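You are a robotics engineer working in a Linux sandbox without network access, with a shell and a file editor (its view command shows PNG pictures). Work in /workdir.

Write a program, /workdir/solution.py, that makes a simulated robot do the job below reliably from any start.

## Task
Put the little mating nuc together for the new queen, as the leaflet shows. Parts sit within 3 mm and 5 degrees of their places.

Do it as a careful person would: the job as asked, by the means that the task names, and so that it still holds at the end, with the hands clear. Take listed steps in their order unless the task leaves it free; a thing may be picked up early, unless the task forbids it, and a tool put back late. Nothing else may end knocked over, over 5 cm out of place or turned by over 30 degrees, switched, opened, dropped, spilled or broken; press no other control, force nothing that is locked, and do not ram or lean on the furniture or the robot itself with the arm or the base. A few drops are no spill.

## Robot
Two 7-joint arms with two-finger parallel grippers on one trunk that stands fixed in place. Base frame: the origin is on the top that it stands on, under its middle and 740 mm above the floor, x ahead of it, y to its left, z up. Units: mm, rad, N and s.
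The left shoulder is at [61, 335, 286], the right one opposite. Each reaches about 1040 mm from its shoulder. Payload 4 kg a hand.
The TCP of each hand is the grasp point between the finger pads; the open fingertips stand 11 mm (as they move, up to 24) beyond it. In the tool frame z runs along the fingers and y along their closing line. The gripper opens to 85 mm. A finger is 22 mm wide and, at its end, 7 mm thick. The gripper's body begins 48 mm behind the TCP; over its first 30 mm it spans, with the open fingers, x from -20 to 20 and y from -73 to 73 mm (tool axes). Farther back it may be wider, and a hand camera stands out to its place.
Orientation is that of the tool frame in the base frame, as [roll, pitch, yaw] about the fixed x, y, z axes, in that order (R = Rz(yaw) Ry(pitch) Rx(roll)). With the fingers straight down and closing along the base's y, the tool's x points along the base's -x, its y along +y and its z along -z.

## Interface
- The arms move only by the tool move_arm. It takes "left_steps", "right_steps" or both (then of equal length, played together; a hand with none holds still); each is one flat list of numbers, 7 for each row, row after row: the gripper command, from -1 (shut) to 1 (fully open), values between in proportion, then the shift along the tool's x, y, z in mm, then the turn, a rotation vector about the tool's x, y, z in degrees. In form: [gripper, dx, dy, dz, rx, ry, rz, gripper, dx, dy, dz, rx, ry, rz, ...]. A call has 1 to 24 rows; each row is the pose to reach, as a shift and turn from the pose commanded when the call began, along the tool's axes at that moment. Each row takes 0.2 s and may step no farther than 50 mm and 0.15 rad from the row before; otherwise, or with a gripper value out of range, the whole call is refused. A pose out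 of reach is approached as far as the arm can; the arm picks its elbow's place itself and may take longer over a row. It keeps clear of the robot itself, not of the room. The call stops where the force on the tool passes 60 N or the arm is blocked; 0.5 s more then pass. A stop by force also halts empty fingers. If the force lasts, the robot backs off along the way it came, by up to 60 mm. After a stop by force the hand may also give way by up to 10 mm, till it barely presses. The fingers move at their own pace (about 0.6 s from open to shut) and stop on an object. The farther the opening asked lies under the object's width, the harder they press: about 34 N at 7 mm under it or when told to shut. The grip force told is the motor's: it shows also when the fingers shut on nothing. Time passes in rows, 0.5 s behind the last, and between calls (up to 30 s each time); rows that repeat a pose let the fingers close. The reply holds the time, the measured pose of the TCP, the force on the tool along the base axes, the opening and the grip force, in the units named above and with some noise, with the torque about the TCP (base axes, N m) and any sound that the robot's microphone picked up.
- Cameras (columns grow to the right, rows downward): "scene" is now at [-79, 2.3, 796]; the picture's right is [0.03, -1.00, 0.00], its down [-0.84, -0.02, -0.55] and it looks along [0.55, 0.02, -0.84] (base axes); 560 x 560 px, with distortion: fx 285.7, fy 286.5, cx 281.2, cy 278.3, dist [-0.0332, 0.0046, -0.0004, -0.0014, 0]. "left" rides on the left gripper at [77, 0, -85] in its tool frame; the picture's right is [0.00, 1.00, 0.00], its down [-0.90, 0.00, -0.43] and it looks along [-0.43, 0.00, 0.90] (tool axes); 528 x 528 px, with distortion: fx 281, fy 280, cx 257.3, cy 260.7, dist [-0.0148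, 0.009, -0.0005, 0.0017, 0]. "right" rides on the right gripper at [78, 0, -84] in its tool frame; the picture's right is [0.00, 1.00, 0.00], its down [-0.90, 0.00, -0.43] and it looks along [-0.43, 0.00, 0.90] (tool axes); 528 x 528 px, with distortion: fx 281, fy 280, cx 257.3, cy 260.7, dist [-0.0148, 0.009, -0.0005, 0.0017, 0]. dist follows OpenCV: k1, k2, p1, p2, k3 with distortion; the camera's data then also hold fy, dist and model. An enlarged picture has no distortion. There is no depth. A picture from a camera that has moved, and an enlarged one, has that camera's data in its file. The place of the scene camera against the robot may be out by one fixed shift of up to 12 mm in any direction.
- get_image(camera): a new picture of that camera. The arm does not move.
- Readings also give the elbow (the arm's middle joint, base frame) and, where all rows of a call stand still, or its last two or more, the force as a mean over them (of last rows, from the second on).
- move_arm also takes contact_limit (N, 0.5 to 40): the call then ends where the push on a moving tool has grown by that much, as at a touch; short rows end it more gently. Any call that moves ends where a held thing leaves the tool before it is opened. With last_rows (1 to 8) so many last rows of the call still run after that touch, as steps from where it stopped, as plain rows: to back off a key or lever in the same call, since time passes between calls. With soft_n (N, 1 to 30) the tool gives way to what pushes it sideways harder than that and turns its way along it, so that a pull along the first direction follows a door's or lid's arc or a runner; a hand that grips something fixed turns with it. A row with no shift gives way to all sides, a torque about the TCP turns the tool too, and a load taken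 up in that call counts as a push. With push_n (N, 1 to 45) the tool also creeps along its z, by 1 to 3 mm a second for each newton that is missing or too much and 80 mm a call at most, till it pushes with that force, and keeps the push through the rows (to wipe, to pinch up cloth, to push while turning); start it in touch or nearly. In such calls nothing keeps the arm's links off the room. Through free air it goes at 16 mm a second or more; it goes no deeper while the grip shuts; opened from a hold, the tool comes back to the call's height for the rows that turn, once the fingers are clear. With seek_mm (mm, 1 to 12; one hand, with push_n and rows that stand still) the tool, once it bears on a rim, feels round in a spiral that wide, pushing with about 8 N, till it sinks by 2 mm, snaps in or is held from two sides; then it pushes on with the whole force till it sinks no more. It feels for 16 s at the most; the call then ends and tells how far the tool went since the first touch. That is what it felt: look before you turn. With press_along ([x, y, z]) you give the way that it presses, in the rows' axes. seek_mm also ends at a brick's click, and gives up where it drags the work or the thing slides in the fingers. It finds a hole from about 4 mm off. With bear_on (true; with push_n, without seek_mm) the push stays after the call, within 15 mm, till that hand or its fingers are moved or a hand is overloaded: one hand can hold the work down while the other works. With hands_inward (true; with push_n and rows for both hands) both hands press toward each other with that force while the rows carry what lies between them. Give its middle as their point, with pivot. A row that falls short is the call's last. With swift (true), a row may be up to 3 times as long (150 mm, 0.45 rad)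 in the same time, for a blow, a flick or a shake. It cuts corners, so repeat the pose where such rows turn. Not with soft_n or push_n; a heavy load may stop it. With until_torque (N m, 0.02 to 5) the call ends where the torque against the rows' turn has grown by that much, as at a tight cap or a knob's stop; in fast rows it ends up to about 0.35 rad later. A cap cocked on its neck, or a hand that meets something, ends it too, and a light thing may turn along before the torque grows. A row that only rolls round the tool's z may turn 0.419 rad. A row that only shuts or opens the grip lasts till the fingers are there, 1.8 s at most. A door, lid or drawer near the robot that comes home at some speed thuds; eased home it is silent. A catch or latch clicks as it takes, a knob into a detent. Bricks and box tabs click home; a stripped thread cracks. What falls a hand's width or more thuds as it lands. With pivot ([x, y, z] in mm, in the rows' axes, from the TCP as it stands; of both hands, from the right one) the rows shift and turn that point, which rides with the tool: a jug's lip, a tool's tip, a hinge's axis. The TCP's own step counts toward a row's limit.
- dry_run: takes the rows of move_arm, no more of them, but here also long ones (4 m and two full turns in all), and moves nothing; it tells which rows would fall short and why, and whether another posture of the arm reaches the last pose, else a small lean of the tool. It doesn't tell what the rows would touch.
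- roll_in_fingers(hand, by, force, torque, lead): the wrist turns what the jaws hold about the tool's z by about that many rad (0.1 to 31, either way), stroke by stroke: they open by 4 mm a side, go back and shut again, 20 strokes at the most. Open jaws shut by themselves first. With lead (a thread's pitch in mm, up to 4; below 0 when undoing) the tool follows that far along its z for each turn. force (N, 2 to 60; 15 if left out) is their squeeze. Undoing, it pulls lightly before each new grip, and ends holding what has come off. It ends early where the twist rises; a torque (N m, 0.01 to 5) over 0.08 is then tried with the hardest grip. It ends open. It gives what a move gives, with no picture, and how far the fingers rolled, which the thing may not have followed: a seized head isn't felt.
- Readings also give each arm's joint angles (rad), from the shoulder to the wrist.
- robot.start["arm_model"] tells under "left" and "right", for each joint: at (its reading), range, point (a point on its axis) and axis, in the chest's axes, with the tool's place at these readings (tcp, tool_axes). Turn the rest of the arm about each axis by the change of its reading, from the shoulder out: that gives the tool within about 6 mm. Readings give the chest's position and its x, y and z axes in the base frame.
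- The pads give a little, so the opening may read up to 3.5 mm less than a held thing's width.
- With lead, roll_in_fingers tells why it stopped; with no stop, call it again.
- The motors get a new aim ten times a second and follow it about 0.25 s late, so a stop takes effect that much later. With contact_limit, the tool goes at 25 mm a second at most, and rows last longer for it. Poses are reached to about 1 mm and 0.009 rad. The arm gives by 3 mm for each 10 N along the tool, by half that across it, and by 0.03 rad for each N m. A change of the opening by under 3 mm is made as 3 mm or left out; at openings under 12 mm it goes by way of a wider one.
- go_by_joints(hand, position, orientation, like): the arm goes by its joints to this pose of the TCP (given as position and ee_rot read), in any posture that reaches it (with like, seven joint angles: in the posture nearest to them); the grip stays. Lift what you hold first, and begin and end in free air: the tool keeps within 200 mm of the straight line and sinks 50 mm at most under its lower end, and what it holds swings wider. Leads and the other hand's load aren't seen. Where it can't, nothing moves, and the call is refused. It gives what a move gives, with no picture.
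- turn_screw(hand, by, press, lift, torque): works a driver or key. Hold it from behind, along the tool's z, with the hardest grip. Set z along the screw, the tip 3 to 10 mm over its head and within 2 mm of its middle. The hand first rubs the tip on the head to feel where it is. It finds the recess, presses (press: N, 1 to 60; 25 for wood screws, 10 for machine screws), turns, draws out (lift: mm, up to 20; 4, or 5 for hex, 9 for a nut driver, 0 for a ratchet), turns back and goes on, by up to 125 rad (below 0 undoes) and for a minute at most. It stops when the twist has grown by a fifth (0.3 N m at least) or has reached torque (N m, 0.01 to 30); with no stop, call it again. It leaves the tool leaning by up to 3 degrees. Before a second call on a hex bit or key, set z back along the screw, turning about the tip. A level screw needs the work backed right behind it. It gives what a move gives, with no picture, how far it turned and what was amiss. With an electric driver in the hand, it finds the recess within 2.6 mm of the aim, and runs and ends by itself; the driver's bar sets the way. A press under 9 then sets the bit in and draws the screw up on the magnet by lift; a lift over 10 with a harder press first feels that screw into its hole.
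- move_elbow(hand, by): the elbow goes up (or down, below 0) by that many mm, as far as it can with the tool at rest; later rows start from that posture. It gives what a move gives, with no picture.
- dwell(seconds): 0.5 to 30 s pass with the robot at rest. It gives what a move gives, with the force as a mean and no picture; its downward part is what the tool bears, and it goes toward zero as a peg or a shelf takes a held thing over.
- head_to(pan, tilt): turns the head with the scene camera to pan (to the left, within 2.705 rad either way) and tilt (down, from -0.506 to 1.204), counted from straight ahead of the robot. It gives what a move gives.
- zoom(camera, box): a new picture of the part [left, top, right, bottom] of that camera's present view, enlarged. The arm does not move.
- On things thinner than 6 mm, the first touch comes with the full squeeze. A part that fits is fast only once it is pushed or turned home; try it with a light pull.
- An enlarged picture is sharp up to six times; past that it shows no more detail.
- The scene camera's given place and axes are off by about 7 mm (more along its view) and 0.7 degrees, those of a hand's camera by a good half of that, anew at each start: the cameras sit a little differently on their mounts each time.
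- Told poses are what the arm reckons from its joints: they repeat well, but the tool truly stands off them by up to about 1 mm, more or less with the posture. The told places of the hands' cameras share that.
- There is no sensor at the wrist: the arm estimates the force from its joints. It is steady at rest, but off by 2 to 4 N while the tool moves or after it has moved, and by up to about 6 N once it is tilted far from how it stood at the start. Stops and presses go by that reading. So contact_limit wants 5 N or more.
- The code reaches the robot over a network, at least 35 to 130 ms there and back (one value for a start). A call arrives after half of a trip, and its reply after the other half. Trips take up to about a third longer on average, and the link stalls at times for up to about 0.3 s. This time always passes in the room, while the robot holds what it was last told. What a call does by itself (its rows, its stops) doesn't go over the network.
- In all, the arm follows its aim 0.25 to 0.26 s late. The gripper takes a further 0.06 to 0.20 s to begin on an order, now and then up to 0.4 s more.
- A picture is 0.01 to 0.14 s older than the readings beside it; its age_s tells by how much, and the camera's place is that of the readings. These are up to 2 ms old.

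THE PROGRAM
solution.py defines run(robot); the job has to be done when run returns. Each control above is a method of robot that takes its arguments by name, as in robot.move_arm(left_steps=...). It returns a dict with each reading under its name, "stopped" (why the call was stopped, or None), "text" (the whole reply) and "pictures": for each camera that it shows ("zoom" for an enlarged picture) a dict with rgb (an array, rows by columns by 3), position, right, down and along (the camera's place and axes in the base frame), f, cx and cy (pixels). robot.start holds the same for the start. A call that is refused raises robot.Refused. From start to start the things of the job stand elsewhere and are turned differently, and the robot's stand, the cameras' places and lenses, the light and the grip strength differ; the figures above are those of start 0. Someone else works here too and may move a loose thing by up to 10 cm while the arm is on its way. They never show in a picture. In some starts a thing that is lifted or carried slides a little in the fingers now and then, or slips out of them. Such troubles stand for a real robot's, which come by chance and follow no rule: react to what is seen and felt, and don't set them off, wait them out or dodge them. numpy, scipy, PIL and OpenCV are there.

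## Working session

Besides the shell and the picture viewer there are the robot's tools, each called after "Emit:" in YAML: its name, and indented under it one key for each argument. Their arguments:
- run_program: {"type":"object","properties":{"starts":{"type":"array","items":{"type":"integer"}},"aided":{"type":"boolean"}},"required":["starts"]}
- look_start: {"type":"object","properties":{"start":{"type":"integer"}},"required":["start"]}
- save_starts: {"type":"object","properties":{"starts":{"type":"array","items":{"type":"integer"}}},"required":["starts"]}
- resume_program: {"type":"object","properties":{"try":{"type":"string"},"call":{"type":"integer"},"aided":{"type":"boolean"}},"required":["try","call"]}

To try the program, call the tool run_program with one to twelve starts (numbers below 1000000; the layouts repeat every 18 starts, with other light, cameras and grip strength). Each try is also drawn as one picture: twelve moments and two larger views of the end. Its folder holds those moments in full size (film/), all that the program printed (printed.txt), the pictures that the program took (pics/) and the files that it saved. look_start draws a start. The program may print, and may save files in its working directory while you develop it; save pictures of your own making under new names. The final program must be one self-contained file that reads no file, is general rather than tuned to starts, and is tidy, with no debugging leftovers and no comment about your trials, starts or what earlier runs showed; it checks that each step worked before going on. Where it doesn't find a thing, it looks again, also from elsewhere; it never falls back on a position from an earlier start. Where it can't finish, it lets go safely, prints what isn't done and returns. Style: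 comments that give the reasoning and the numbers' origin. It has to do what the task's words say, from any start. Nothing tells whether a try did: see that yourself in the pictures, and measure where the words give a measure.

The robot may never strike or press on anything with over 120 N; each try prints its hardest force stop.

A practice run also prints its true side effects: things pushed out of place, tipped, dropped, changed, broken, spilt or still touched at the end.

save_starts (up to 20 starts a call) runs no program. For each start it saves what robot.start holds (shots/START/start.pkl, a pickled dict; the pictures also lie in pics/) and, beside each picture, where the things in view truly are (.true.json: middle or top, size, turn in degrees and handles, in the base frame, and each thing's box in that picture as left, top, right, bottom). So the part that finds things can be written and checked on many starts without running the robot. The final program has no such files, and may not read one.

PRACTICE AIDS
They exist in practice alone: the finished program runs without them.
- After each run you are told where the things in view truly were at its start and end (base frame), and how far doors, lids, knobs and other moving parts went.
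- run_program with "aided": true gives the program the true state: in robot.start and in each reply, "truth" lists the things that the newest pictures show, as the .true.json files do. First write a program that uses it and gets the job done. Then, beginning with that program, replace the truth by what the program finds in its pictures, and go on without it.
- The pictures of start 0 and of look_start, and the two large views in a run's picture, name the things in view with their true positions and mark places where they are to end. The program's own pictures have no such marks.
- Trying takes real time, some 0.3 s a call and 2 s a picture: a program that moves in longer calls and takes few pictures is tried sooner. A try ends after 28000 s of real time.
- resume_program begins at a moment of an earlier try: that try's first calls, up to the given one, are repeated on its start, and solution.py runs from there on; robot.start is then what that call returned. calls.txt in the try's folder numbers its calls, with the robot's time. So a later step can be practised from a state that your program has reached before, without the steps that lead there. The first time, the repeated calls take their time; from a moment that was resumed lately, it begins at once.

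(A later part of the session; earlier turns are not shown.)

```bash
cd /workdir; cat src/g_cell.py src/h_watch.py
```

```text
# ---------------------------------------------------------------- moving and looking

DOWN = pose(R=np.diag([-1.0, 1.0, -1.0]))  # fingers straight down
RELEASE = 5  # mm by which the jaws open to let go in the nuc; there is no room for more beside the end frames


def lean(T):
    """Degrees by which a tool's fingers point off straight down."""
    return 180 - tilt(T)


def backed(T, by):
    return T @ shift(z=-by)


def unturned(goal, T, key):
    """The goal in the orientation of T if that is near enough, with the key point (tool frame) kept in its place.

    The wrist's joints stick within 0.009 rad, so asking for a smaller turn only shakes the tool about.
    """
    return goal if angle(T, goal) > 0.6 else pose(apply(goal, key) - T[:3, :3] @ key, T[:3, :3])


class Cell:
    """The robot among the things on the table: it knows where they are, moves clear of them and looks at them."""

    def __init__(self, robot):
        self.robot = robot
        self.arms = {name: Arm(name, robot.start) for name in ("left", "right")}
        self.scene = Camera("scene")
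        self.board, self.leaflet, self.body = Thing(BOARD), Thing(LEAFLET, slack=25), Part("nuc body", BODY)
        self.steps = list_steps()
        self.parts = [part for step in self.steps for part in step]
        self.mast = Thing(MAST, np.eye(4))

    def other(self, arm):
        return self.arms["left" if arm.name == "right" else "right"]

    def tools(self):
        return {name: arm.T for name, arm in self.arms.items()}

    def things(self, *but):
        """All things whose poses are known, but these."""
        return [t for t in (self.board, self.leaflet, self.body, *self.parts)
                if t.T is not None and t not in but and not (self.body in but and t.holder is self.body)]

    def load(self, arm):
        return next((part for part in self.parts if part.holder == arm.name), None)

    # ---- room

    def gap(self, T, opening, obstacles, load=None):
        """The narrowest gap, up to 40 mm, from a gripper at T and its load (a thing in the tool frame) to the table
        and the obstacles."""
        points, room = gripper_probes(round(opening))
        if load is not None:
            points = np.vstack([points, apply(load.T, load.shape.probes)])
            room = np.append(room, np.zeros(len(load.shape.probes)))
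        gap = min(40, (points @ T[2, :3] + T[2, 3] - room).min())
        for thing in obstacles:
            shape, relative = thing.shape, inv(thing.place(self.tools())) @ T
            reach = np.maximum(shape.high - shape.middle, 0) + 45 + thing.slack
            if np.any(np.abs(apply(relative, (0, 0, -50)) - shape.middle) > reach + 200):
                continue
            local = apply(relative, points)
            near = np.all(np.abs(local - shape.middle) < reach, 1)
            if near.any():
                gap = min(gap, (shape.distance(local[near]) - room[near]).min() - thing.slack)
                if gap < 15 and shape.radius < 100:  # a thin part could slip between the gripper's probes
                    gap = min(gap, gripper_shape(round(opening)).distance(apply(inv(relative), shape.probes)).min())
        return gap

    def obstacles(self, arm, *but):
        """What this arm has to keep clear of: the things, the mast and the other hand."""
        other = self.other(arm)
        return self.things(self.load(arm), *but) + [self.mast, Thing(gripper_shape(round(other.opening)), other.T)]

    def links_clear(self, arm, q):
        mine, theirs = arm.balls(q)[6:, :3], self.other(arm).balls(self.other(arm).q)[:, :3]
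        mine = np.vstack([mine, apply(arm.chain(q)[0], [(60, 0, -110), (0, 0, -90)])])
        return (np.linalg.norm(mine[:, None] - theirs, axis=2).min() > 125 and mine[:-2, 2].min() > 130
                and (self.leaflet.T is None or LEAFLET.distance(apply(inv(self.leaflet.T), mine[:-2])).min() > 70))

    def route(self, arm, goal, start=None, q=None, load=None, but=None, opening=None):
        """Rows to the goal through free air, and the joints there; None if there is no way.

        The straight way is tried first, then ways up, over and down, each with the wrist rolling either way round.
        """
        start, q, load = (arm.T, arm.q, self.load(arm)) if start is None else (start, q, load)
        obstacles, opening = self.obstacles(arm, but), min(opening or arm.asked or arm.opening, 85)
        points = gripper_probes(round(opening))[0]
        if load is not None:
            points = np.vstack([points, apply(load.T, load.shape.corners)])
        ends = (start, goal)
        lows = [apply(T, points)[:, 2].min() for T in ends]
        near = [min(12, self.gap(T, opening, obstacles, load) - 1.5) for T in ends]
        # What isn't modelled, or has been moved unseen, is 116 mm high at most; the leaflet is 265 mm high.
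        for height in (0, 135, 200, 310)[int(min(lows) < 125 and apart(start, goal) > 130):]:
            up, over = (arm.pulled_in(raised(T, height - low)) if low < height else T for T, low in zip(ends, lows))
            for long_way in (False, True):
                legs = [rows_between(start, up) + [up] if up is not start else [], rows_between(up, over, long_way),
                        [over] + rows_between(over, goal) if over is not goal else []]
                wanted = np.repeat([near[0], 12 if height else min(near), near[1]], [len(leg) for leg in legs])
                rows = sum(legs, [])
                course = arm.follow(q, rows)
                if course is None:
                    continue
                halves = [nudged(A, step_between(A, B) / 2) for A, B in zip([start] + rows, rows)]
                wanted = np.minimum(wanted, np.maximum(min(near), [min(apart(T, E) for E in ends) / 4 for T in halves]))
                if (all(self.gap(T, opening, obstacles, load) >= w for *pair, w in zip(rows, halves, wanted) for T in pair)
                        and all(self.links_clear(arm, joints) for joints in course[::-2])):
                    return rows, course[-1]
        return None

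    @contextmanager
    def imagined(self, arm, T, q):
        """For planning: as if the arm stood so."""
        real = arm.T, arm.q
        arm.T, arm.q = T, q
        try:
            yield
        finally:
            arm.T, arm.q = real

    # ---- moves

    def take_in(self, reply):
        for arm in self.arms.values():
            arm.read(reply)
            part = self.load(arm)
            if part is not None and arm.asked == 0 and arm.opening < max(part.grip.width - 5, 0.5):
                part.last, arm.asked = apply(arm.T @ part.T, part.shape.middle), part.grip.width + RELEASE
                part.T, part.holder, part.sure = None, None, False
                raise Trouble(f"the {part.name} has left the fingers")

    def play(self, arm, rows, then_open=None, **options):
        """Run the tool through these poses, and in the last set another opening if one is given.
        Tells why the robot stopped early, or None."""
        for first in range(0, len(rows), 20):  # 20 rows turn by less than half a turn
            moves = [inv(arm.T) @ row for row in rows[first:first + 20]]
            steps = [float(x) for M in moves for x in (arm.asked / 42.5 - 1, *M[:3, 3], *np.degrees(rotvec(M)))]
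            if then_open and first + 20 >= len(rows):
                arm.asked, steps[-7] = then_open, then_open / 42.5 - 1
            reply = self.robot.move_arm(**{f"{arm.name}_steps": steps}, **options)
            self.take_in(reply)
            if reply["stopped"]:
                return reply["stopped"]
        return None

    def jaws(self, arm, opening):
        arm.asked = min(opening, 85)
        self.play(arm, [arm.T])

    def feel_to(self, arm, goal, force=7, mm=5, start=None):
        """A slow straight move that ends at a touch; tells whether it got there. If the tool is not quite at the
        given start, the first row brings it onto the line."""
        return self.play(arm, rows_between(arm.T if start is None else start, goal, mm=mm), contact_limit=force) is None

    def travel(self, arm, goal, rows=None):
        if rows is None:
            rows = (self.route(arm, goal) or [None])[0]
        if rows is None:
            raise Trouble(f"the {arm.name} hand has no free way")
        stopped = self.play(arm, rows)
        if stopped or apart(arm.T, goal) > 12 or angle(arm.T, goal) > 3:
            raise Trouble(f"the {arm.name} hand did not arrive: {stopped or 'it fell short'}")

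    def park(self, arm, tidy=False):
        """Put the hand out to its side, above the leaflet's height, and set its joints mid-range where need be."""
        place = shift(440, 420 * arm.side, 350)
        if apart(arm.T, place) > 20:
            roll = heading(pose(R=Rotation.align_vectors([-EZ], [arm.T[:3, 2]])[0].as_matrix()) @ arm.T @ DOWN)
            for more in (0, 60, -60, 120, -120, 180):
                goal = place @ turn(EZ, roll + more) @ DOWN
                way = self.route(arm, goal)
                if way:
                    self.travel(arm, goal, way[0])
                    break
            else:
                self.play(arm, rows_between(arm.T, arm.pulled_in(raised(arm.T, max(0, 370 - arm.T[2, 3])))))
                tidy = True
        if (tidy or np.abs(arm.q[[0, 2, 4]]).max() > 1.7 or arm.q[[1, 5]].min() < 0) and self.load(arm) is None:
            turned = Rotation.from_matrix((turn(EZ, 140) @ DOWN)[:3, :3]).as_euler("xyz")
            self.take_in(self.robot.go_by_joints(hand=arm.name, position=place[:3, 3].tolist(), orientation=turned.tolist(),
                                                 like=[-0.2 * arm.side, 0.3, 0, 1.4, 0, 1.4, 0]))
        arm.parked = arm.T, arm.q

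    # ---- looks

    def look(self, arm, target=None, radius=None):
        """A picture from a hand's camera (or with None from the scene camera), enlarged round a target if given."""
        camera = arm.camera if arm else self.scene
        first = self.robot.start["pictures"][camera.name]
        size = len(first["rgb"])
        centre, half = np.full(2, size / 2), size / 2
        if target is not None:
            T = (arm.T @ arm.eye if arm else View(first, camera).told) @ camera.mount
            *across, depth = apply(inv(T), target)
            half = np.clip(radius * first["f"] / max(depth, 1), size / 12, size / 2)
            centre = np.clip((first["cx"], first["cy"]) + first["f"] * np.array(across) / max(depth, 1), half, size - half)
        picture = self.robot.zoom(camera=camera.name, box=[*map(float, centre - half), *map(float, centre + half)])
        balls = np.vstack([a.balls(a.q)[:None if a is not arm else -4] for a in self.arms.values()])
        openings = {name: a.opening for name, a in self.arms.items()}
        view = View(picture["pictures"]["zoom"], camera, self.tools(), openings, balls)
        if arm:  # the joints' readings place the camera more truly than the picture's data do
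            view.told = arm.T @ arm.eye
        return view

    def go_and_see(self, arm, points, earlier=(), slants=(35,), distances=(220, 300), subjects=(), room=15):
        """Bring the hand's camera to where it sees these points well, from another side than the earlier views."""
        target, options = (points.min(0) + points.max(0)) / 2, []
        for azimuth, slant, distance in itertools.product(range(0, 360, 30), slants, distances):
            # The target is put 13.5 degrees off the tool's axis, where the fingers hide the least around it.
            T = turn(EZ, azimuth) @ turn(EY, 13.5 - slant) @ DOWN
            sight = apply(T @ turn(EY, -13.5), EZ)
            T[:3, 3] = target - distance * sight - T[:3, :3] @ arm.eye[:3, 3]
            alike = max([unit(target - view.T[:3, 3]) @ sight for view in earlier], default=0)
            if arm.might_reach(T):
                options.append((apart(arm.T, T) / 400 + angle(arm.T, T) / 150 + 12 * max(alike - 0.65, 0)
                                + (distance - distances[0]) / 100 + abs(slant - slants[0]) / 30 + RANDOM.random() / 3, T))
        obstacles, other, good = self.obstacles(arm), self.other(arm), []
        if self.gap(arm.T, 85, obstacles) > 15:  # open fingers hide less
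            arm.asked = 85
        for cost, T in sorted(options, key=lambda option: option[0]):
            if len(good) < 14 and self.gap(T, arm.asked, obstacles) > room:
                hidden = covered(apply(T, arm.eye[:3, 3]), points, [t for t in obstacles if t not in subjects],
                                 self.tools(), other.balls(other.q))
                good.append((cost + 5 * hidden.mean(), T))
        for _, T in sorted(good, key=lambda option: option[0]):
            way = self.route(arm, T)
            if way:
                return self.travel(arm, T, way[0])
        raise Trouble(f"the {arm.name} hand finds no place to look from")

    def free_arm_for(self, point):
        """The empty hand that is nearer to a point; the other one makes room."""
        arm = min((a for a in self.arms.values() if self.load(a) is None),
                  key=lambda a: np.linalg.norm(a.points[1] - point) + np.linalg.norm(a.T[:3, 3] - point) / 4)
        self.park(self.other(arm))
        return arm


# ---------------------------------------------------------------- finding the things and keeping track of them

SEEN = 0.16  # agreement from which a close picture shows the thing; a wrong pose scores under 0.1


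def middle_of(thing):
    return apply(thing.place(), thing.shape.middle)


def displacement(shape, A, B):
    """How far any corner of a shape is apart between two poses."""
    return np.linalg.norm(apply(A, shape.hull) - apply(B, shape.hull), axis=1).max()


def turned_over(shape, T):
    """The pose, and those that look much like it: half turns about the middle of the shape's main solid."""
    centre = pose(shape.middle if shape.solids[0].round or shape is FRAME else shape.solids[0].corners.mean(0))
    axes = (EZ,) if shape in (BODY, CROWN, ROOF, FEEDER) else (EX, EY, EZ)
    return [T] + [T @ centre @ turn(axis, 180) @ inv(centre) for axis in axes]


class Watch(Cell):
    def survey(self):
        """Find everything, and on the way learn how the cameras sit on their mounts."""
        for arm in self.arms.values():  # nothing is known yet: up first, then aside
            self.play(arm, rows_between(arm.T, arm.pulled_in(raised(arm.T, max(0, 350 - arm.T[2, 3])))))
        for arm in sorted(self.arms.values(), key=lambda a: -a.side * a.T[1, 3]):
            self.park(arm)
        board, body = self.board, self.body
        wide = self.look(None)
        balance(wide)
        best_of(board, search_board(wide), [wide], [], (20, 10, 6), 4, standing)
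        scene = self.look(None, board.T[:3, 3], 520)
        balance(scene, [board])
        self.leaflet.T = search(LEAFLET, [scene], [board], 0, board.T[:3, 3])[0]
        body.T = search(BODY, [scene], self.things(), MAT, board.T[:3, 3], 430)[0]

        # Each hand looks at its end of the board, then at the body from two sides, which tells its camera's offset.
        views = []
        ends = sorted(apply(board.T, [(-270, -10, 30), (270, -10, 30)]), key=lambda end: -end[1])
        for arm, end in zip(self.arms.values(), ends):
            self.park(self.other(arm))
            self.go_and_see(arm, end[None], slants=(10, 25), distances=(340, 300), room=30)
            views.append(self.look(arm))
            balance(views[-1], self.things())
            for count, distance in enumerate((320, 250)):
                self.go_and_see(arm, middle_of(body)[None], views[len(views) - count:], (30, 20), (distance, 320), [body], 30)
                views.append(self.look(arm))
        best_of(board, [board.T, board.T @ turn(EZ, 180)], views, [body], (25, 12, 6, 3), 2, standing)
        poses = search(BODY, views, self.things(body), MAT, body.T[:3, 3], wanted=2)
        best_of(body, poses + turned_over(BODY, poses[0])[1:], views, self.things(), (12, 6, 3), 2, standing)
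        priors = {board: standing(board.T @ shift(z=-board.T[2, 3]), 0.3),
                  body: standing(body.T @ shift(z=MAT - body.T[2, 3]), 0.3)}
        fit(views, [board, body], self.things(), (6, 4, 2.5, 1.5, 1.5), priors, [a.camera for a in self.arms.values()])
        fit([scene], [board, body], self.things(), (25, 15, 8, 4, 3), {t: (t.T, [1e-3] * 3 + [1e-5] * 3) for t in priors},
            [self.scene])
        body.sure = agreement(views, body, self.things(), 1.5) > SEEN
        views.append(scene)
        best_of(self.leaflet, search(LEAFLET, views, self.things(self.leaflet), 0, board.T[:3, 3], wanted=2), views,
                self.things(), (30, 15, 8), 5, standing)

        # Parts that stand in their racks come first, and large parts before small: what is known misleads no search.
        for part in self.parts:
            if part.homes and self.spot(part, views, in_rack=True)[0][0] < SEEN:
                part.T = None
        for part in sorted((p for p in self.parts if p.T is None), key=lambda p: -p.shape.radius):
            if self.spot(part, views)[0][0] < SEEN / 2:
                part.T = None
        for part in self.parts:
            part.sure = part.T is not None and tilt(part.T) < 5

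    def spot(self, part, views, near=None, in_rack=False):
        """Rough poses of a part from far pictures, as (score, pose), the best first."""
        others, poses = self.things(part), [self.board.T @ home for home in part.homes]
        if in_rack:
            return best_of(part, poses, views, others, (4, 2.5), 1.5, lambda T: (T, [2] * 3 + [0.03] * 3))
        if part is self.body:
            poses = search(BODY, views, others, MAT, near, wanted=3)
            return best_of(part, poses + turned_over(BODY, poses[0])[1:], views, self.things(), (12, 6, 3), 1.5,
                           lambda T: standing(T, 5))
        return best_of(part, poses + search(part.shape, views, others, near=near), views, others, (8, 4, 2.5), 1.5)

    def inspect(self, part):
        """Look at a resting part from near and from several sides; tells whether it is there."""
        middle, part.views = middle_of(part), []
        arm = self.free_arm_for(middle)
        points = apply(part.T, part.shape.hull * 0.9 + part.shape.middle * 0.1)
        for slant in (30, 45, 45)[:2 + (part.shape in (RED, GREEN))]:  # a slide's knob may hide under it
            try:
                self.go_and_see(arm, points, part.views, (slant, 20), (240, 320), [part])
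            except Trouble:
                if not part.views:
                    raise
            part.views.append(self.look(arm, middle, part.shape.radius + 35))
        if part is self.body:
            score = best_of(part, turned_over(BODY, part.T), part.views, self.things(), prior=lambda T: standing(T, 5))
        else:
            others = self.things(part)
            best_of(part, [part.T] + search(part.shape, part.views, others, near=middle, wanted=3), part.views, others)
            score = best_of(part, turned_over(part.shape, part.T), part.views, others, (5, 2.5, 1.2, 1))
        if part.round and tilt(part.T) > 8:  # of a round part's headings, take the one with a level x axis
            part.T = pose(part.T[:3, 3], np.c_[(x := unit(np.cross(EZ, part.T[:3, 2]))), np.cross(part.T[:3, 2], x), part.T[:3, 2]])
        part.sure = score[0][0] > SEEN
        return part.sure

    def find(self, part):
        """Make sure of a resting part's pose: look where it should be, then around there, then everywhere."""
        if part.T is not None:
            if part.sure:
                return
            part.last = middle_of(part)
            if self.inspect(part):
                return
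        places = list(apply(self.board.T, [(x, y, 20) for x in (-300, 0, 300) for y in (-110, 110)]))
        for near, spots in ((part.last, [part.last] * 2), (None, places)):
            if spots[0] is None:
                continue
            if part is not self.body:
                part.T = None
            views = []
            for spot in sorted(spots, key=lambda p: p[1]):
                arm = self.free_arm_for(spot)
                try:
                    self.go_and_see(arm, np.array([(*spot[:2], 40)]), views[-1:], (20, 10, 35), (330, 380), [part], 30)
                except Trouble:
                    continue
                views.append(self.look(arm))
            if near is None:
                self.park(arm)
                views.append(self.look(None, self.board.T[:3, 3], 620))
            for score, part.T in self.spot(part, views, near)[:2] if views else ():
                if score > SEEN / 4 and self.inspect(part):
                    return
        if part is not self.body:
            part.T = None
        raise Trouble(f"the {part.name} is nowhere to be seen")

    def track(self, part, views):
        """Bring a part's pose up to date with the last of these pictures; tells whether that one shows it."""
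        start, others = part.T, self.things()
        if part.held:
            # Flat pads square and centre what they hold: it can only slide between them and turn about the closing line.
            nominal = inv(part.grip.T)
            slid = start @ inv(nominal)
            expected = pose(slid[:3, 3] * (1, 0, 1), rot(rotvec(slid) * EY)) @ nominal
            own = views[-1].camera.name == part.holder
            prior = expected, [3, 1 if own else 3, 3, 0.008, 0.05, 0.03 if part.shape is CROWN else 0.008]
        else:
            prior = standing(start, 2) if part is self.body else (start, [3, 3, 2, 0.02, 0.02, 0.1])

        def attempt(T, reaches, loose):
            part.T = T
            fit(views, [part], others, reaches, {part: (prior[0], np.multiply(prior[1], loose))})
            score = agreement(views[-1:], part, others)
            # Most of the time nothing has moved, so a pose farther off has to agree better by that much more.
            return score / (1 + min(displacement(part.shape, start, part.T), 20) / 30), score, part.T

        loose = (2, 1, 2, 1, 3, 1) if part.held else 2
        results = [attempt(start, (2, 1.2, 1), 1), attempt(start, (10, 5, 2.5, 1.5, 1), loose)]
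        if part.held and max(result[1] for result in results) < SEEN:
            pinch = shift(z=fingertip(part.grip.width) - 5)
            results += [attempt(pinch @ shift(z=dz) @ turn(EY, a) @ inv(pinch) @ start, (8, 4, 2, 1), (9, 1, 3, 1, 9, 1))
                        for a in (0, 12, -12, 25, -25, 45, -45) for dz in (0, 6)]
        _, score, T = max(results, key=lambda result: result[0])
        part.T = T if score > SEEN / 2 else start
        return score > SEEN / 2
```

```bash
cd /workdir; cat src/i_job.py
```

```text
# ---------------------------------------------------------------- the job

STEEPEST = 52  # degrees of lean; with more, the gripper's body comes down to the things around
HOVER = 55  # mm back from a grip, where the hand stops for a last look
TRIES = 7  # at one part


class Job(Watch):
    restless = 0  # failed tries at the present part; each makes the next choice of grip more random

    # ---- planning

    def at_stop(self, seat, stop, held):
        """The tool's pose for a part (held: its pose in the tool frame) at an offset from its seat."""
        return self.body.T @ pose(stop) @ seat @ inv(held)

    def strain(self, arm, tool):
        """The cost of a tool pose: for its lean, and for being near the ends of the arm's reach."""
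        if lean(tool) > STEEPEST or not (arm.might_reach(tool) and arm.might_reach(backed(tool, HOVER))):
            return np.inf
        span = np.linalg.norm(apply(tool, (0, 0, -310)) - arm.points[1])
        return lean(tool) / 40 + max(span - 640, 360 - span, 0) / 40

    def room(self, part, T, tool, width, more):
        """The gap around a gripper that comes up to a part at T, opened by so much more than its width, and shuts."""
        others = self.things(part) + [self.mast]
        return min(self.gap(tool, width, others), *(self.gap(backed(tool, by), min(width + more, 85), others) for by in (0, 12, 30, HOVER)),
                   *(9 * self.gap(backed(tool, by), width + 4, [Thing(part.shape, T)]) - 3 for by in (0, 12)))

    def room_at_seat(self, part, seat, held, width):
        tool = self.at_stop(seat, (0, 0, 0), held)
        others = self.things(part) + [self.mast]
        above = self.gap(self.at_stop(seat, part.stops[1], held), width, [t for t in others if t is not self.body and t.holder is not self.body],
                         Thing(part.shape, held))
        return min(above, *(self.gap(backed(tool, by), width + RELEASE, others) for by in (0, 15, HOVER)))

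    def way_in(self, arm, part, seat, held, width, start, q):
        """Rows that carry a part to its first stop, if the arm can also go on from there to the seat."""
        poses = [self.at_stop(seat, stop, held) for stop in (part.stops[0], (0, 0, 0))]
        way = self.route(arm, poses[0], start, q, Thing(part.shape, held), part, width)
        if way and arm.follow(way[1], rows_between(*poses) + rows_between(poses[1], backed(poses[1], HOVER))):
            return way[0]
        return None

    def lifted(self, part, tool, grip):
        """Straight up from a grip till the part is clear of its rack or whatever it lies among."""
        for by in range(25, 140, 15):
            if self.gap(raised(tool, by), grip.width, self.things(part), Thing(part.shape, inv(grip.T))) > 8:
                break
        return raised(tool, by)

    def side_by_side(self, giver, giver_width, taker):
        """The gap between two grippers on one part while one comes and the other goes; poses in the part's frame."""
        up = shift(z=1000)
        return min(self.gap(up @ backed(a, by), min(wide + 12, 85), [Thing(gripper_shape(round(narrow)), up @ b)])
                   for a, wide, b, narrow in ((taker.T, taker.width, giver, giver_width), (giver, giver_width, taker.T, taker.width))
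                   for by in (0, 25))

    def last_grips(self, arm, part):
        """The grips with which this arm could put the part in, as (cost, grip, seat), the cheapest first."""
        options = [(grip.cost + self.strain(arm, self.body.T @ seat @ grip.T), grip, seat)
                   for grip in part.grips for seat in part.seats]
        return sorted((o for o in options if o[0] < np.inf), key=lambda o: o[0])

    def plan_pick(self, part):
        """The hand, the grip and the opening to take a part up with: for putting it in, or else for handing it over."""
        least = 1.2 - 0.5 * self.restless

        @lru_cache(None)
        def pick_cost(grip):
            gaps = {more: self.room(part, part.T, part.T @ grip.T, grip.width, more) for more in (16, 8)}
            return min((max(6 - gap, 0) / 2 + (more < 16) if gap > least else np.inf, more) for more, gap in gaps.items())

        @lru_cache(None)
        def seat_cost(grip, number):
            gap = self.room_at_seat(part, part.seats[number], inv(grip.T), grip.width)
            return max(2 - gap, 0) if gap > -0.5 else np.inf

        def takeover_cost(arm, grip):
            for cost, last, seat in self.last_grips(self.other(arm), part)[:12]:
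                number = next(i for i, s in enumerate(part.seats) if s is seat)
                if seat_cost(last, number) < np.inf and (gap := self.side_by_side(grip.T, grip.width, last)) > 5:
                    return cost + max(20 - gap, 0) / 8
            return 15  # it would have to be laid down in the open and taken up anew

        options = []
        for arm, grip in itertools.product(self.arms.values(), part.grips):
            tool = part.T @ grip.T
            cost = grip.cost + self.strain(arm, tool) + apart(arm.T, tool) / 1000 + angle(arm.T, tool) / 400
            cost += 1.5 * self.restless * RANDOM.random()
            options.append((cost + 6, arm, grip, None))
            for number, seat in enumerate(part.seats):
                there = self.body.T @ seat @ grip.T
                options.append((cost + self.strain(arm, there) + angle(tool, there) / 400, arm, grip, number))
        # Best first: the costly checks are made only for an option that is still the cheapest without them.
        queue = [(cost, i, False) for i, (cost, *_) in enumerate(options) if cost < np.inf]
        heapq.heapify(queue)
        while queue:
            cost, i, checked = heapq.heappop(queue)
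            _, arm, grip, number = options[i]
            extra, more = pick_cost(grip)
            if not checked:
                if extra < np.inf:
                    extra += takeover_cost(arm, grip) if number is None else seat_cost(grip, number)
                if extra < np.inf:
                    heapq.heappush(queue, (cost + extra, i, True))
                continue
            with self.imagined(self.other(arm), *self.other(arm).parked):
                tool = part.T @ grip.T
                hover, up = backed(tool, HOVER), self.lifted(part, tool, grip)
                way = self.route(arm, hover, opening=min(grip.width + more, 85))
                course = way and arm.follow(way[1], rows_between(hover, tool) + rows_between(tool, up))
                if course and (number is None or self.way_in(arm, part, part.seats[number], inv(grip.T), grip.width, up, course[-1])):
                    return arm, grip, grip.width + more
        part.sure = False
        raise Trouble(f"there is no way to take the {part.name} and put it in")

    def plan_entry(self, arm, part):
        """The seat for the part as this hand holds it and the rows to its first stop, or None."""
        tools = [self.at_stop(seat, (0, 0, 0), part.T) for seat in part.seats]
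        costs = [self.strain(arm, tool) + angle(arm.T, tool) / 400 + self.restless * RANDOM.random() for tool in tools]
        for i in np.argsort(costs):
            if costs[i] < np.inf and self.room_at_seat(part, part.seats[i], part.T, part.grip.width) > -1.5:
                rows = self.way_in(arm, part, part.seats[i], part.T, part.grip.width, arm.T, arm.q)
                if rows:
                    return part.seats[i], rows
        return None

    def plan_meeting(self, giver, part):
        """The other hand's grip, and the giver's rows to a pose in the air where the hands lean toward each other."""
        taker, options, tried = self.other(giver), [], []
        for cost, grip, seat in self.last_grips(taker, part):
            if len(tried) > 5 or grip in tried or self.room_at_seat(part, seat, inv(grip.T), grip.width) < -0.5:
                continue
            gap = self.side_by_side(inv(part.T), part.grip.width, grip)
            if gap < 3:
                continue
            tried.append(grip)
            second = part.T @ grip.T
            across, down = unit(EZ - second[:3, 2]), unit(EZ + second[:3, 2] + 1e-3 * EX)
            R = Rotation.align_vectors([-giver.side * EY, -EZ], [across, down], [10, 1])[0].as_matrix()
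            for place, yaw, pitch in itertools.product(((470, 0, 290), (560, 0, 250), (420, 0, 380)), (0, 25, -25),
                                                       (0, 25, -25, 50, -50, 90, -90, 135, -135, 180)):
                T = pose(place) @ turn(EZ, yaw) @ turn(EY, pitch) @ pose(R=R) @ pose(-second[:3, 3] / 2)
                steepest = max(lean(T), lean(T @ second))
                if steepest < 110 and giver.might_reach(T) and taker.might_reach(T @ second):
                    options.append((cost + max(20 - gap, 0) / 8 + steepest / 30 + abs(yaw) / 60 + angle(giver.T, T) / 300
                                    + abs(place[0] - 470) / 200 + self.restless * RANDOM.random(), grip, T))
        for _, grip, T in sorted(options, key=lambda option: option[0])[:80]:
            way = self.route(giver, T)
            if way and giver.follow(way[1], rows_between(T, backed(T, 70))):
                with self.imagined(giver, T, way[1]):
                    tool = T @ part.T @ grip.T
                    second = self.route(taker, backed(tool, HOVER), opening=grip.width + 12)
                    if second and taker.follow(second[1], rows_between(backed(tool, HOVER), tool)):
                        return grip, way[0]
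        return None

    # ---- doing

    def close_on(self, arm, part, grip, tool):
        """Feel the way from the last look to the grip and shut the jaws; they must stop at the part's width."""
        hover, opening = backed(tool, HOVER), arm.asked
        self.shift_to(arm, hover, 1.5)
        self.shift_to(arm, backed(tool, 22), 0.6)
        if self.feel_to(arm, tool):
            self.shift_to(arm, tool, 0.8)
            self.jaws(arm, 0)
            if max(grip.width - 4, 0.8) < arm.opening < grip.width + 2.5:
                return
            self.jaws(arm, opening)
        self.play(arm, rows_between(arm.T, hover, mm=20))
        raise Trouble(f"the {arm.name} hand got no proper grip on the {part.name}")

    def pick(self, part):
        arm, grip, opening = self.plan_pick(part)
        self.park(self.other(arm))
        arm.asked = min(opening, 85)
        self.travel(arm, backed(part.T @ grip.T, HOVER))
        part.sure = False
        for _ in range(3):
            before = part.T
            view = self.look(arm, middle_of(part), part.shape.radius + 25)
            if not self.track(part, part.views + [view]):
                raise Trouble(f"the {part.name} is not where it was")
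            if displacement(part.shape, before, part.T) < 5:
                break
            part.views = []
            self.travel(arm, backed(part.T @ grip.T, HOVER))
        tool = part.T @ grip.T
        if self.room(part, part.T, tool, grip.width, opening - grip.width) < -0.5 * self.restless:
            raise Trouble(f"there is no room for the fingers at the {part.name}")
        self.close_on(arm, part, grip, tool)
        up = self.lifted(part, arm.T, grip)
        part.T, part.holder, part.grip, part.views = inv(grip.T), arm.name, grip, []
        if not self.feel_to(arm, raised(arm.T, 15), force=18):
            self.let_go(arm, part, opening)
            raise Trouble(f"the {part.name} is caught on something")
        self.travel(arm, up, rows_between(arm.T, up, mm=25))
        self.track(part, [self.look(arm)])

    def let_go(self, arm, part, opening):
        part.T, part.holder, part.sure = part.place(self.tools()), None, False
        self.jaws(arm, opening)
        self.play(arm, rows_between(arm.T, backed(arm.T, 14), mm=14) + rows_between(backed(arm.T, 14), backed(arm.T, HOVER), mm=25))

    def hand_over(self, giver, part):
        """Pass the part to the other hand in the air, into a grip by which it can be put in."""
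        taker = self.other(giver)
        self.park(taker)
        plan = self.plan_meeting(giver, part)
        if plan is None:
            self.set_down(giver, part)
            raise Trouble(f"the {part.name} can't be put in as it was held")
        grip, rows = plan
        self.travel(giver, rows[-1], rows)
        taker.asked = min(grip.width + 12, 85)
        self.travel(taker, backed(part.place(self.tools()) @ grip.T, HOVER))
        if not self.track(part, [self.look(taker, apply(part.place(self.tools()), part.shape.middle), part.shape.radius + 25)]):
            self.park(taker)
            self.set_down(giver, part)
            raise Trouble(f"the {part.name} is not held as was thought")
        self.close_on(taker, part, grip, part.place(self.tools()) @ grip.T)
        opening = part.grip.width + 12
        part.T, part.holder, part.grip = inv(grip.T), taker.name, grip
        self.jaws(giver, opening)
        self.play(giver, rows_between(giver.T, backed(giver.T, 70), mm=20))
        self.park(giver)
        self.track(part, [self.look(taker)])

    def set_down(self, arm, part):
        """Lay a part on a free spot of the board, in the way that keeps the hand most upright."""
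        others, held = self.obstacles(arm), part.T
        rests = sorted(part.shape.rests, key=lambda R: lean(pose(R=R) @ inv(held)))[:2]
        spots = apply(self.board.T, [(x, y, MAT) for x in range(-380, 381, 40) for y in range(-120, 121, 40)])
        for R, spot in itertools.product(rests, sorted(spots, key=lambda p: np.linalg.norm(p - arm.T[:3, 3]))):
            for yaw in range(0, 360, 60):
                T = turn(EZ, yaw) @ pose(R=R)
                corners = apply(T, part.shape.hull)
                tool = pose(spot - (*corners[:, :2].mean(0), corners[:, 2].min())) @ T @ inv(held)
                if arm.might_reach(tool) and self.gap(raised(tool, 12), part.grip.width + 12, others, part) > 10:
                    way = self.route(arm, raised(tool, 12))
                    if way:
                        self.travel(arm, raised(tool, 12), way[0])
                        self.feel_to(arm, raised(tool, -1), mm=2)
                        return self.let_go(arm, part, part.grip.width + 12)

    def onlooker(self, arm, part, seat):
        """The other hand, brought to where it sees the part going in; None if it can't get there."""
        other = self.other(arm)
        points = apply(self.body.T @ seat, part.shape.hull)
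        try:
            self.go_and_see(other, points, (), (65, 55, 75), (300, 360), [part, self.body], 35)
        except Trouble:
            return None
        return other

    def sight(self, eye, part, near=None):
        """Measure the body and the held part in the same pictures, so that the camera's own errors cancel."""
        views = [self.look(eye)] if near is None else [self.look(eye, near, 70), self.look(eye)]
        self.track(part, views)
        self.body.sure = self.track(self.body, views)
        if not self.body.sure:
            raise Trouble("the nuc body is not where it was")

    def misfit(self, part):
        """How far a part is from its seat, where 1 is the task's 3 mm or 5 degrees."""
        T = inv(self.body.T) @ part.place(self.tools())
        return min(max(np.linalg.norm(apply(T, part.shape.middle) - apply(seat, part.shape.middle)) / 3,
                       (tilt(T) if part.round else angle(T, seat)) / 5) for seat in part.seats)

    def try_entry(self, arm, eye, part, seat, nudge):
        """Lower the part from stop to stop, setting it right at each; tells whether it got home."""
        def tool(stop):
            return self.at_stop(seat, stop + nudge, part.T)

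        for number, stop in enumerate(part.stops[1:]):
            goal = tool(stop)
            if not self.feel_to(arm, goal, mm=3 if number else 5) or arm.T[2, 3] > goal[2, 3] + 1.5:
                return False
            self.sight(eye, part, None if number else apply(self.body.T @ seat, part.shape.middle))
            if number and displacement(part.shape, arm.T @ part.T, tool(stop) @ part.T) > 2.5:
                return False  # a corner is caught, and the part turns in the fingers
            self.shift_to(arm, tool(stop))
        last = arm.T[2, 3] - tool(np.zeros(3))[2, 3]
        if self.feel_to(arm, raised(arm.T, 3 - last), force=8, mm=3 if last < 30 else 5):
            self.feel_to(arm, raised(arm.T, -4), force=8, mm=1.5)
        self.sight(eye, part)
        return self.misfit(part) < 0.75

    def rise_to(self, arm, part, seat, stop):
        """Straight up, till the part is at least as high as this stop."""
        rise = self.at_stop(seat, stop, part.T)[2, 3] - arm.T[2, 3]
        if rise > 0:
            self.play(arm, rows_between(arm.T, raised(arm.T, rise), mm=10))

    def seat_part(self, arm, eye, part, seat):
        """Try the entry till it works: twice as measured, then a little to each side. Tells whether it did."""
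        stop = part.stops[0]
        for nudge in [0 * EX] * 2 + [mm * sign * way for mm in (0.7, 1.4) for way in part.nudges for sign in (1, -1)]:
            for _ in range(3):
                self.sight(eye, part)
                goal = self.at_stop(seat, stop, part.T)
                far = displacement(part.shape, arm.T @ part.T, goal @ part.T) > 5
                self.shift_to(arm, goal, 1)
                if not far:
                    break
            if self.try_entry(arm, eye, part, seat, nudge):
                return True
            stop = part.stops[1] + (0, 0, 6)
            self.rise_to(arm, part, seat, stop)
        return False

    def insert(self, arm, part, seat, rows):
        self.travel(arm, rows[-1], rows)
        # The roof hides the body from the hand that holds it; and two eyes may do what one has failed at.
        eye = (part.shape is ROOF or self.restless % 2) and self.onlooker(arm, part, seat) or arm
        try:
            if not self.seat_part(arm, eye, part, seat):
                raise Trouble(f"the {part.name} does not go in")
        except Trouble:
            if part.held:
                self.rise_to(arm, part, seat, part.stops[0])
            raise
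        self.let_go(arm, part, part.grip.width + RELEASE)
        view = self.look(eye)
        if not (self.track(self.body, [view]) and self.track(part, [view]) and self.misfit(part) < 0.8):
            raise Trouble(f"the {part.name} may not sit right")

    def install(self, part):
        self.find(self.body)
        if not part.held:
            self.find(part)
            if self.misfit(part) < 3 and part.views:
                self.track(self.body, part.views)
            if self.misfit(part) < 0.85:
                return
            self.pick(part)
        self.park(self.other(self.arms[part.holder]))
        plan = self.plan_entry(self.arms[part.holder], part)
        if plan is None:
            self.hand_over(self.arms[part.holder], part)
            plan = self.plan_entry(self.arms[part.holder], part)
        if plan is None:
            raise Trouble(f"there is no way to the {part.name}'s place")
        self.insert(self.arms[part.holder], part, *plan)

    def work_through(self, step):
        """Put in the parts of one step; one that can't be taken now waits for the others. Returns those left."""
        left, failures = list(step), {part: 0 for part in step}
        while left and failures[left[0]] < TRIES:
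            part = left[0]
            self.restless = max(failures[part] - 1, 0)
            try:
                self.install(part)
            except (Trouble, self.robot.Refused) as trouble:
                print(f"Trying again: {trouble}")
                failures[part] += 1
                if not part.held:
                    left.append(left.pop(0))
                continue
            part.T, part.holder = inv(self.body.T) @ part.T, self.body
            left.remove(part)
            print(f"The {part.name} is in.")
        return left

    def clear_away(self):
        """Lay down what is still held and take both hands away."""
        for arm in self.arms.values():
            for action in (lambda: self.load(arm) and self.set_down(arm, self.load(arm)), lambda: self.park(arm)):
                try:
                    action()
                except (Trouble, self.robot.Refused) as trouble:
                    print(f"While clearing away: {trouble}")


def run(robot):
    job = Job(robot)
    try:
        job.survey()
        for step in job.steps:
            if job.work_through(step):
                break
    except (Trouble, robot.Refused) as trouble:
        print(f"Stopped: {trouble}")
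    job.clear_away()
    missing = [part.name for part in job.parts if part.holder is not job.body]
    print("Not done: " + ", ".join(missing) if missing else "The nuc is put together.")
```

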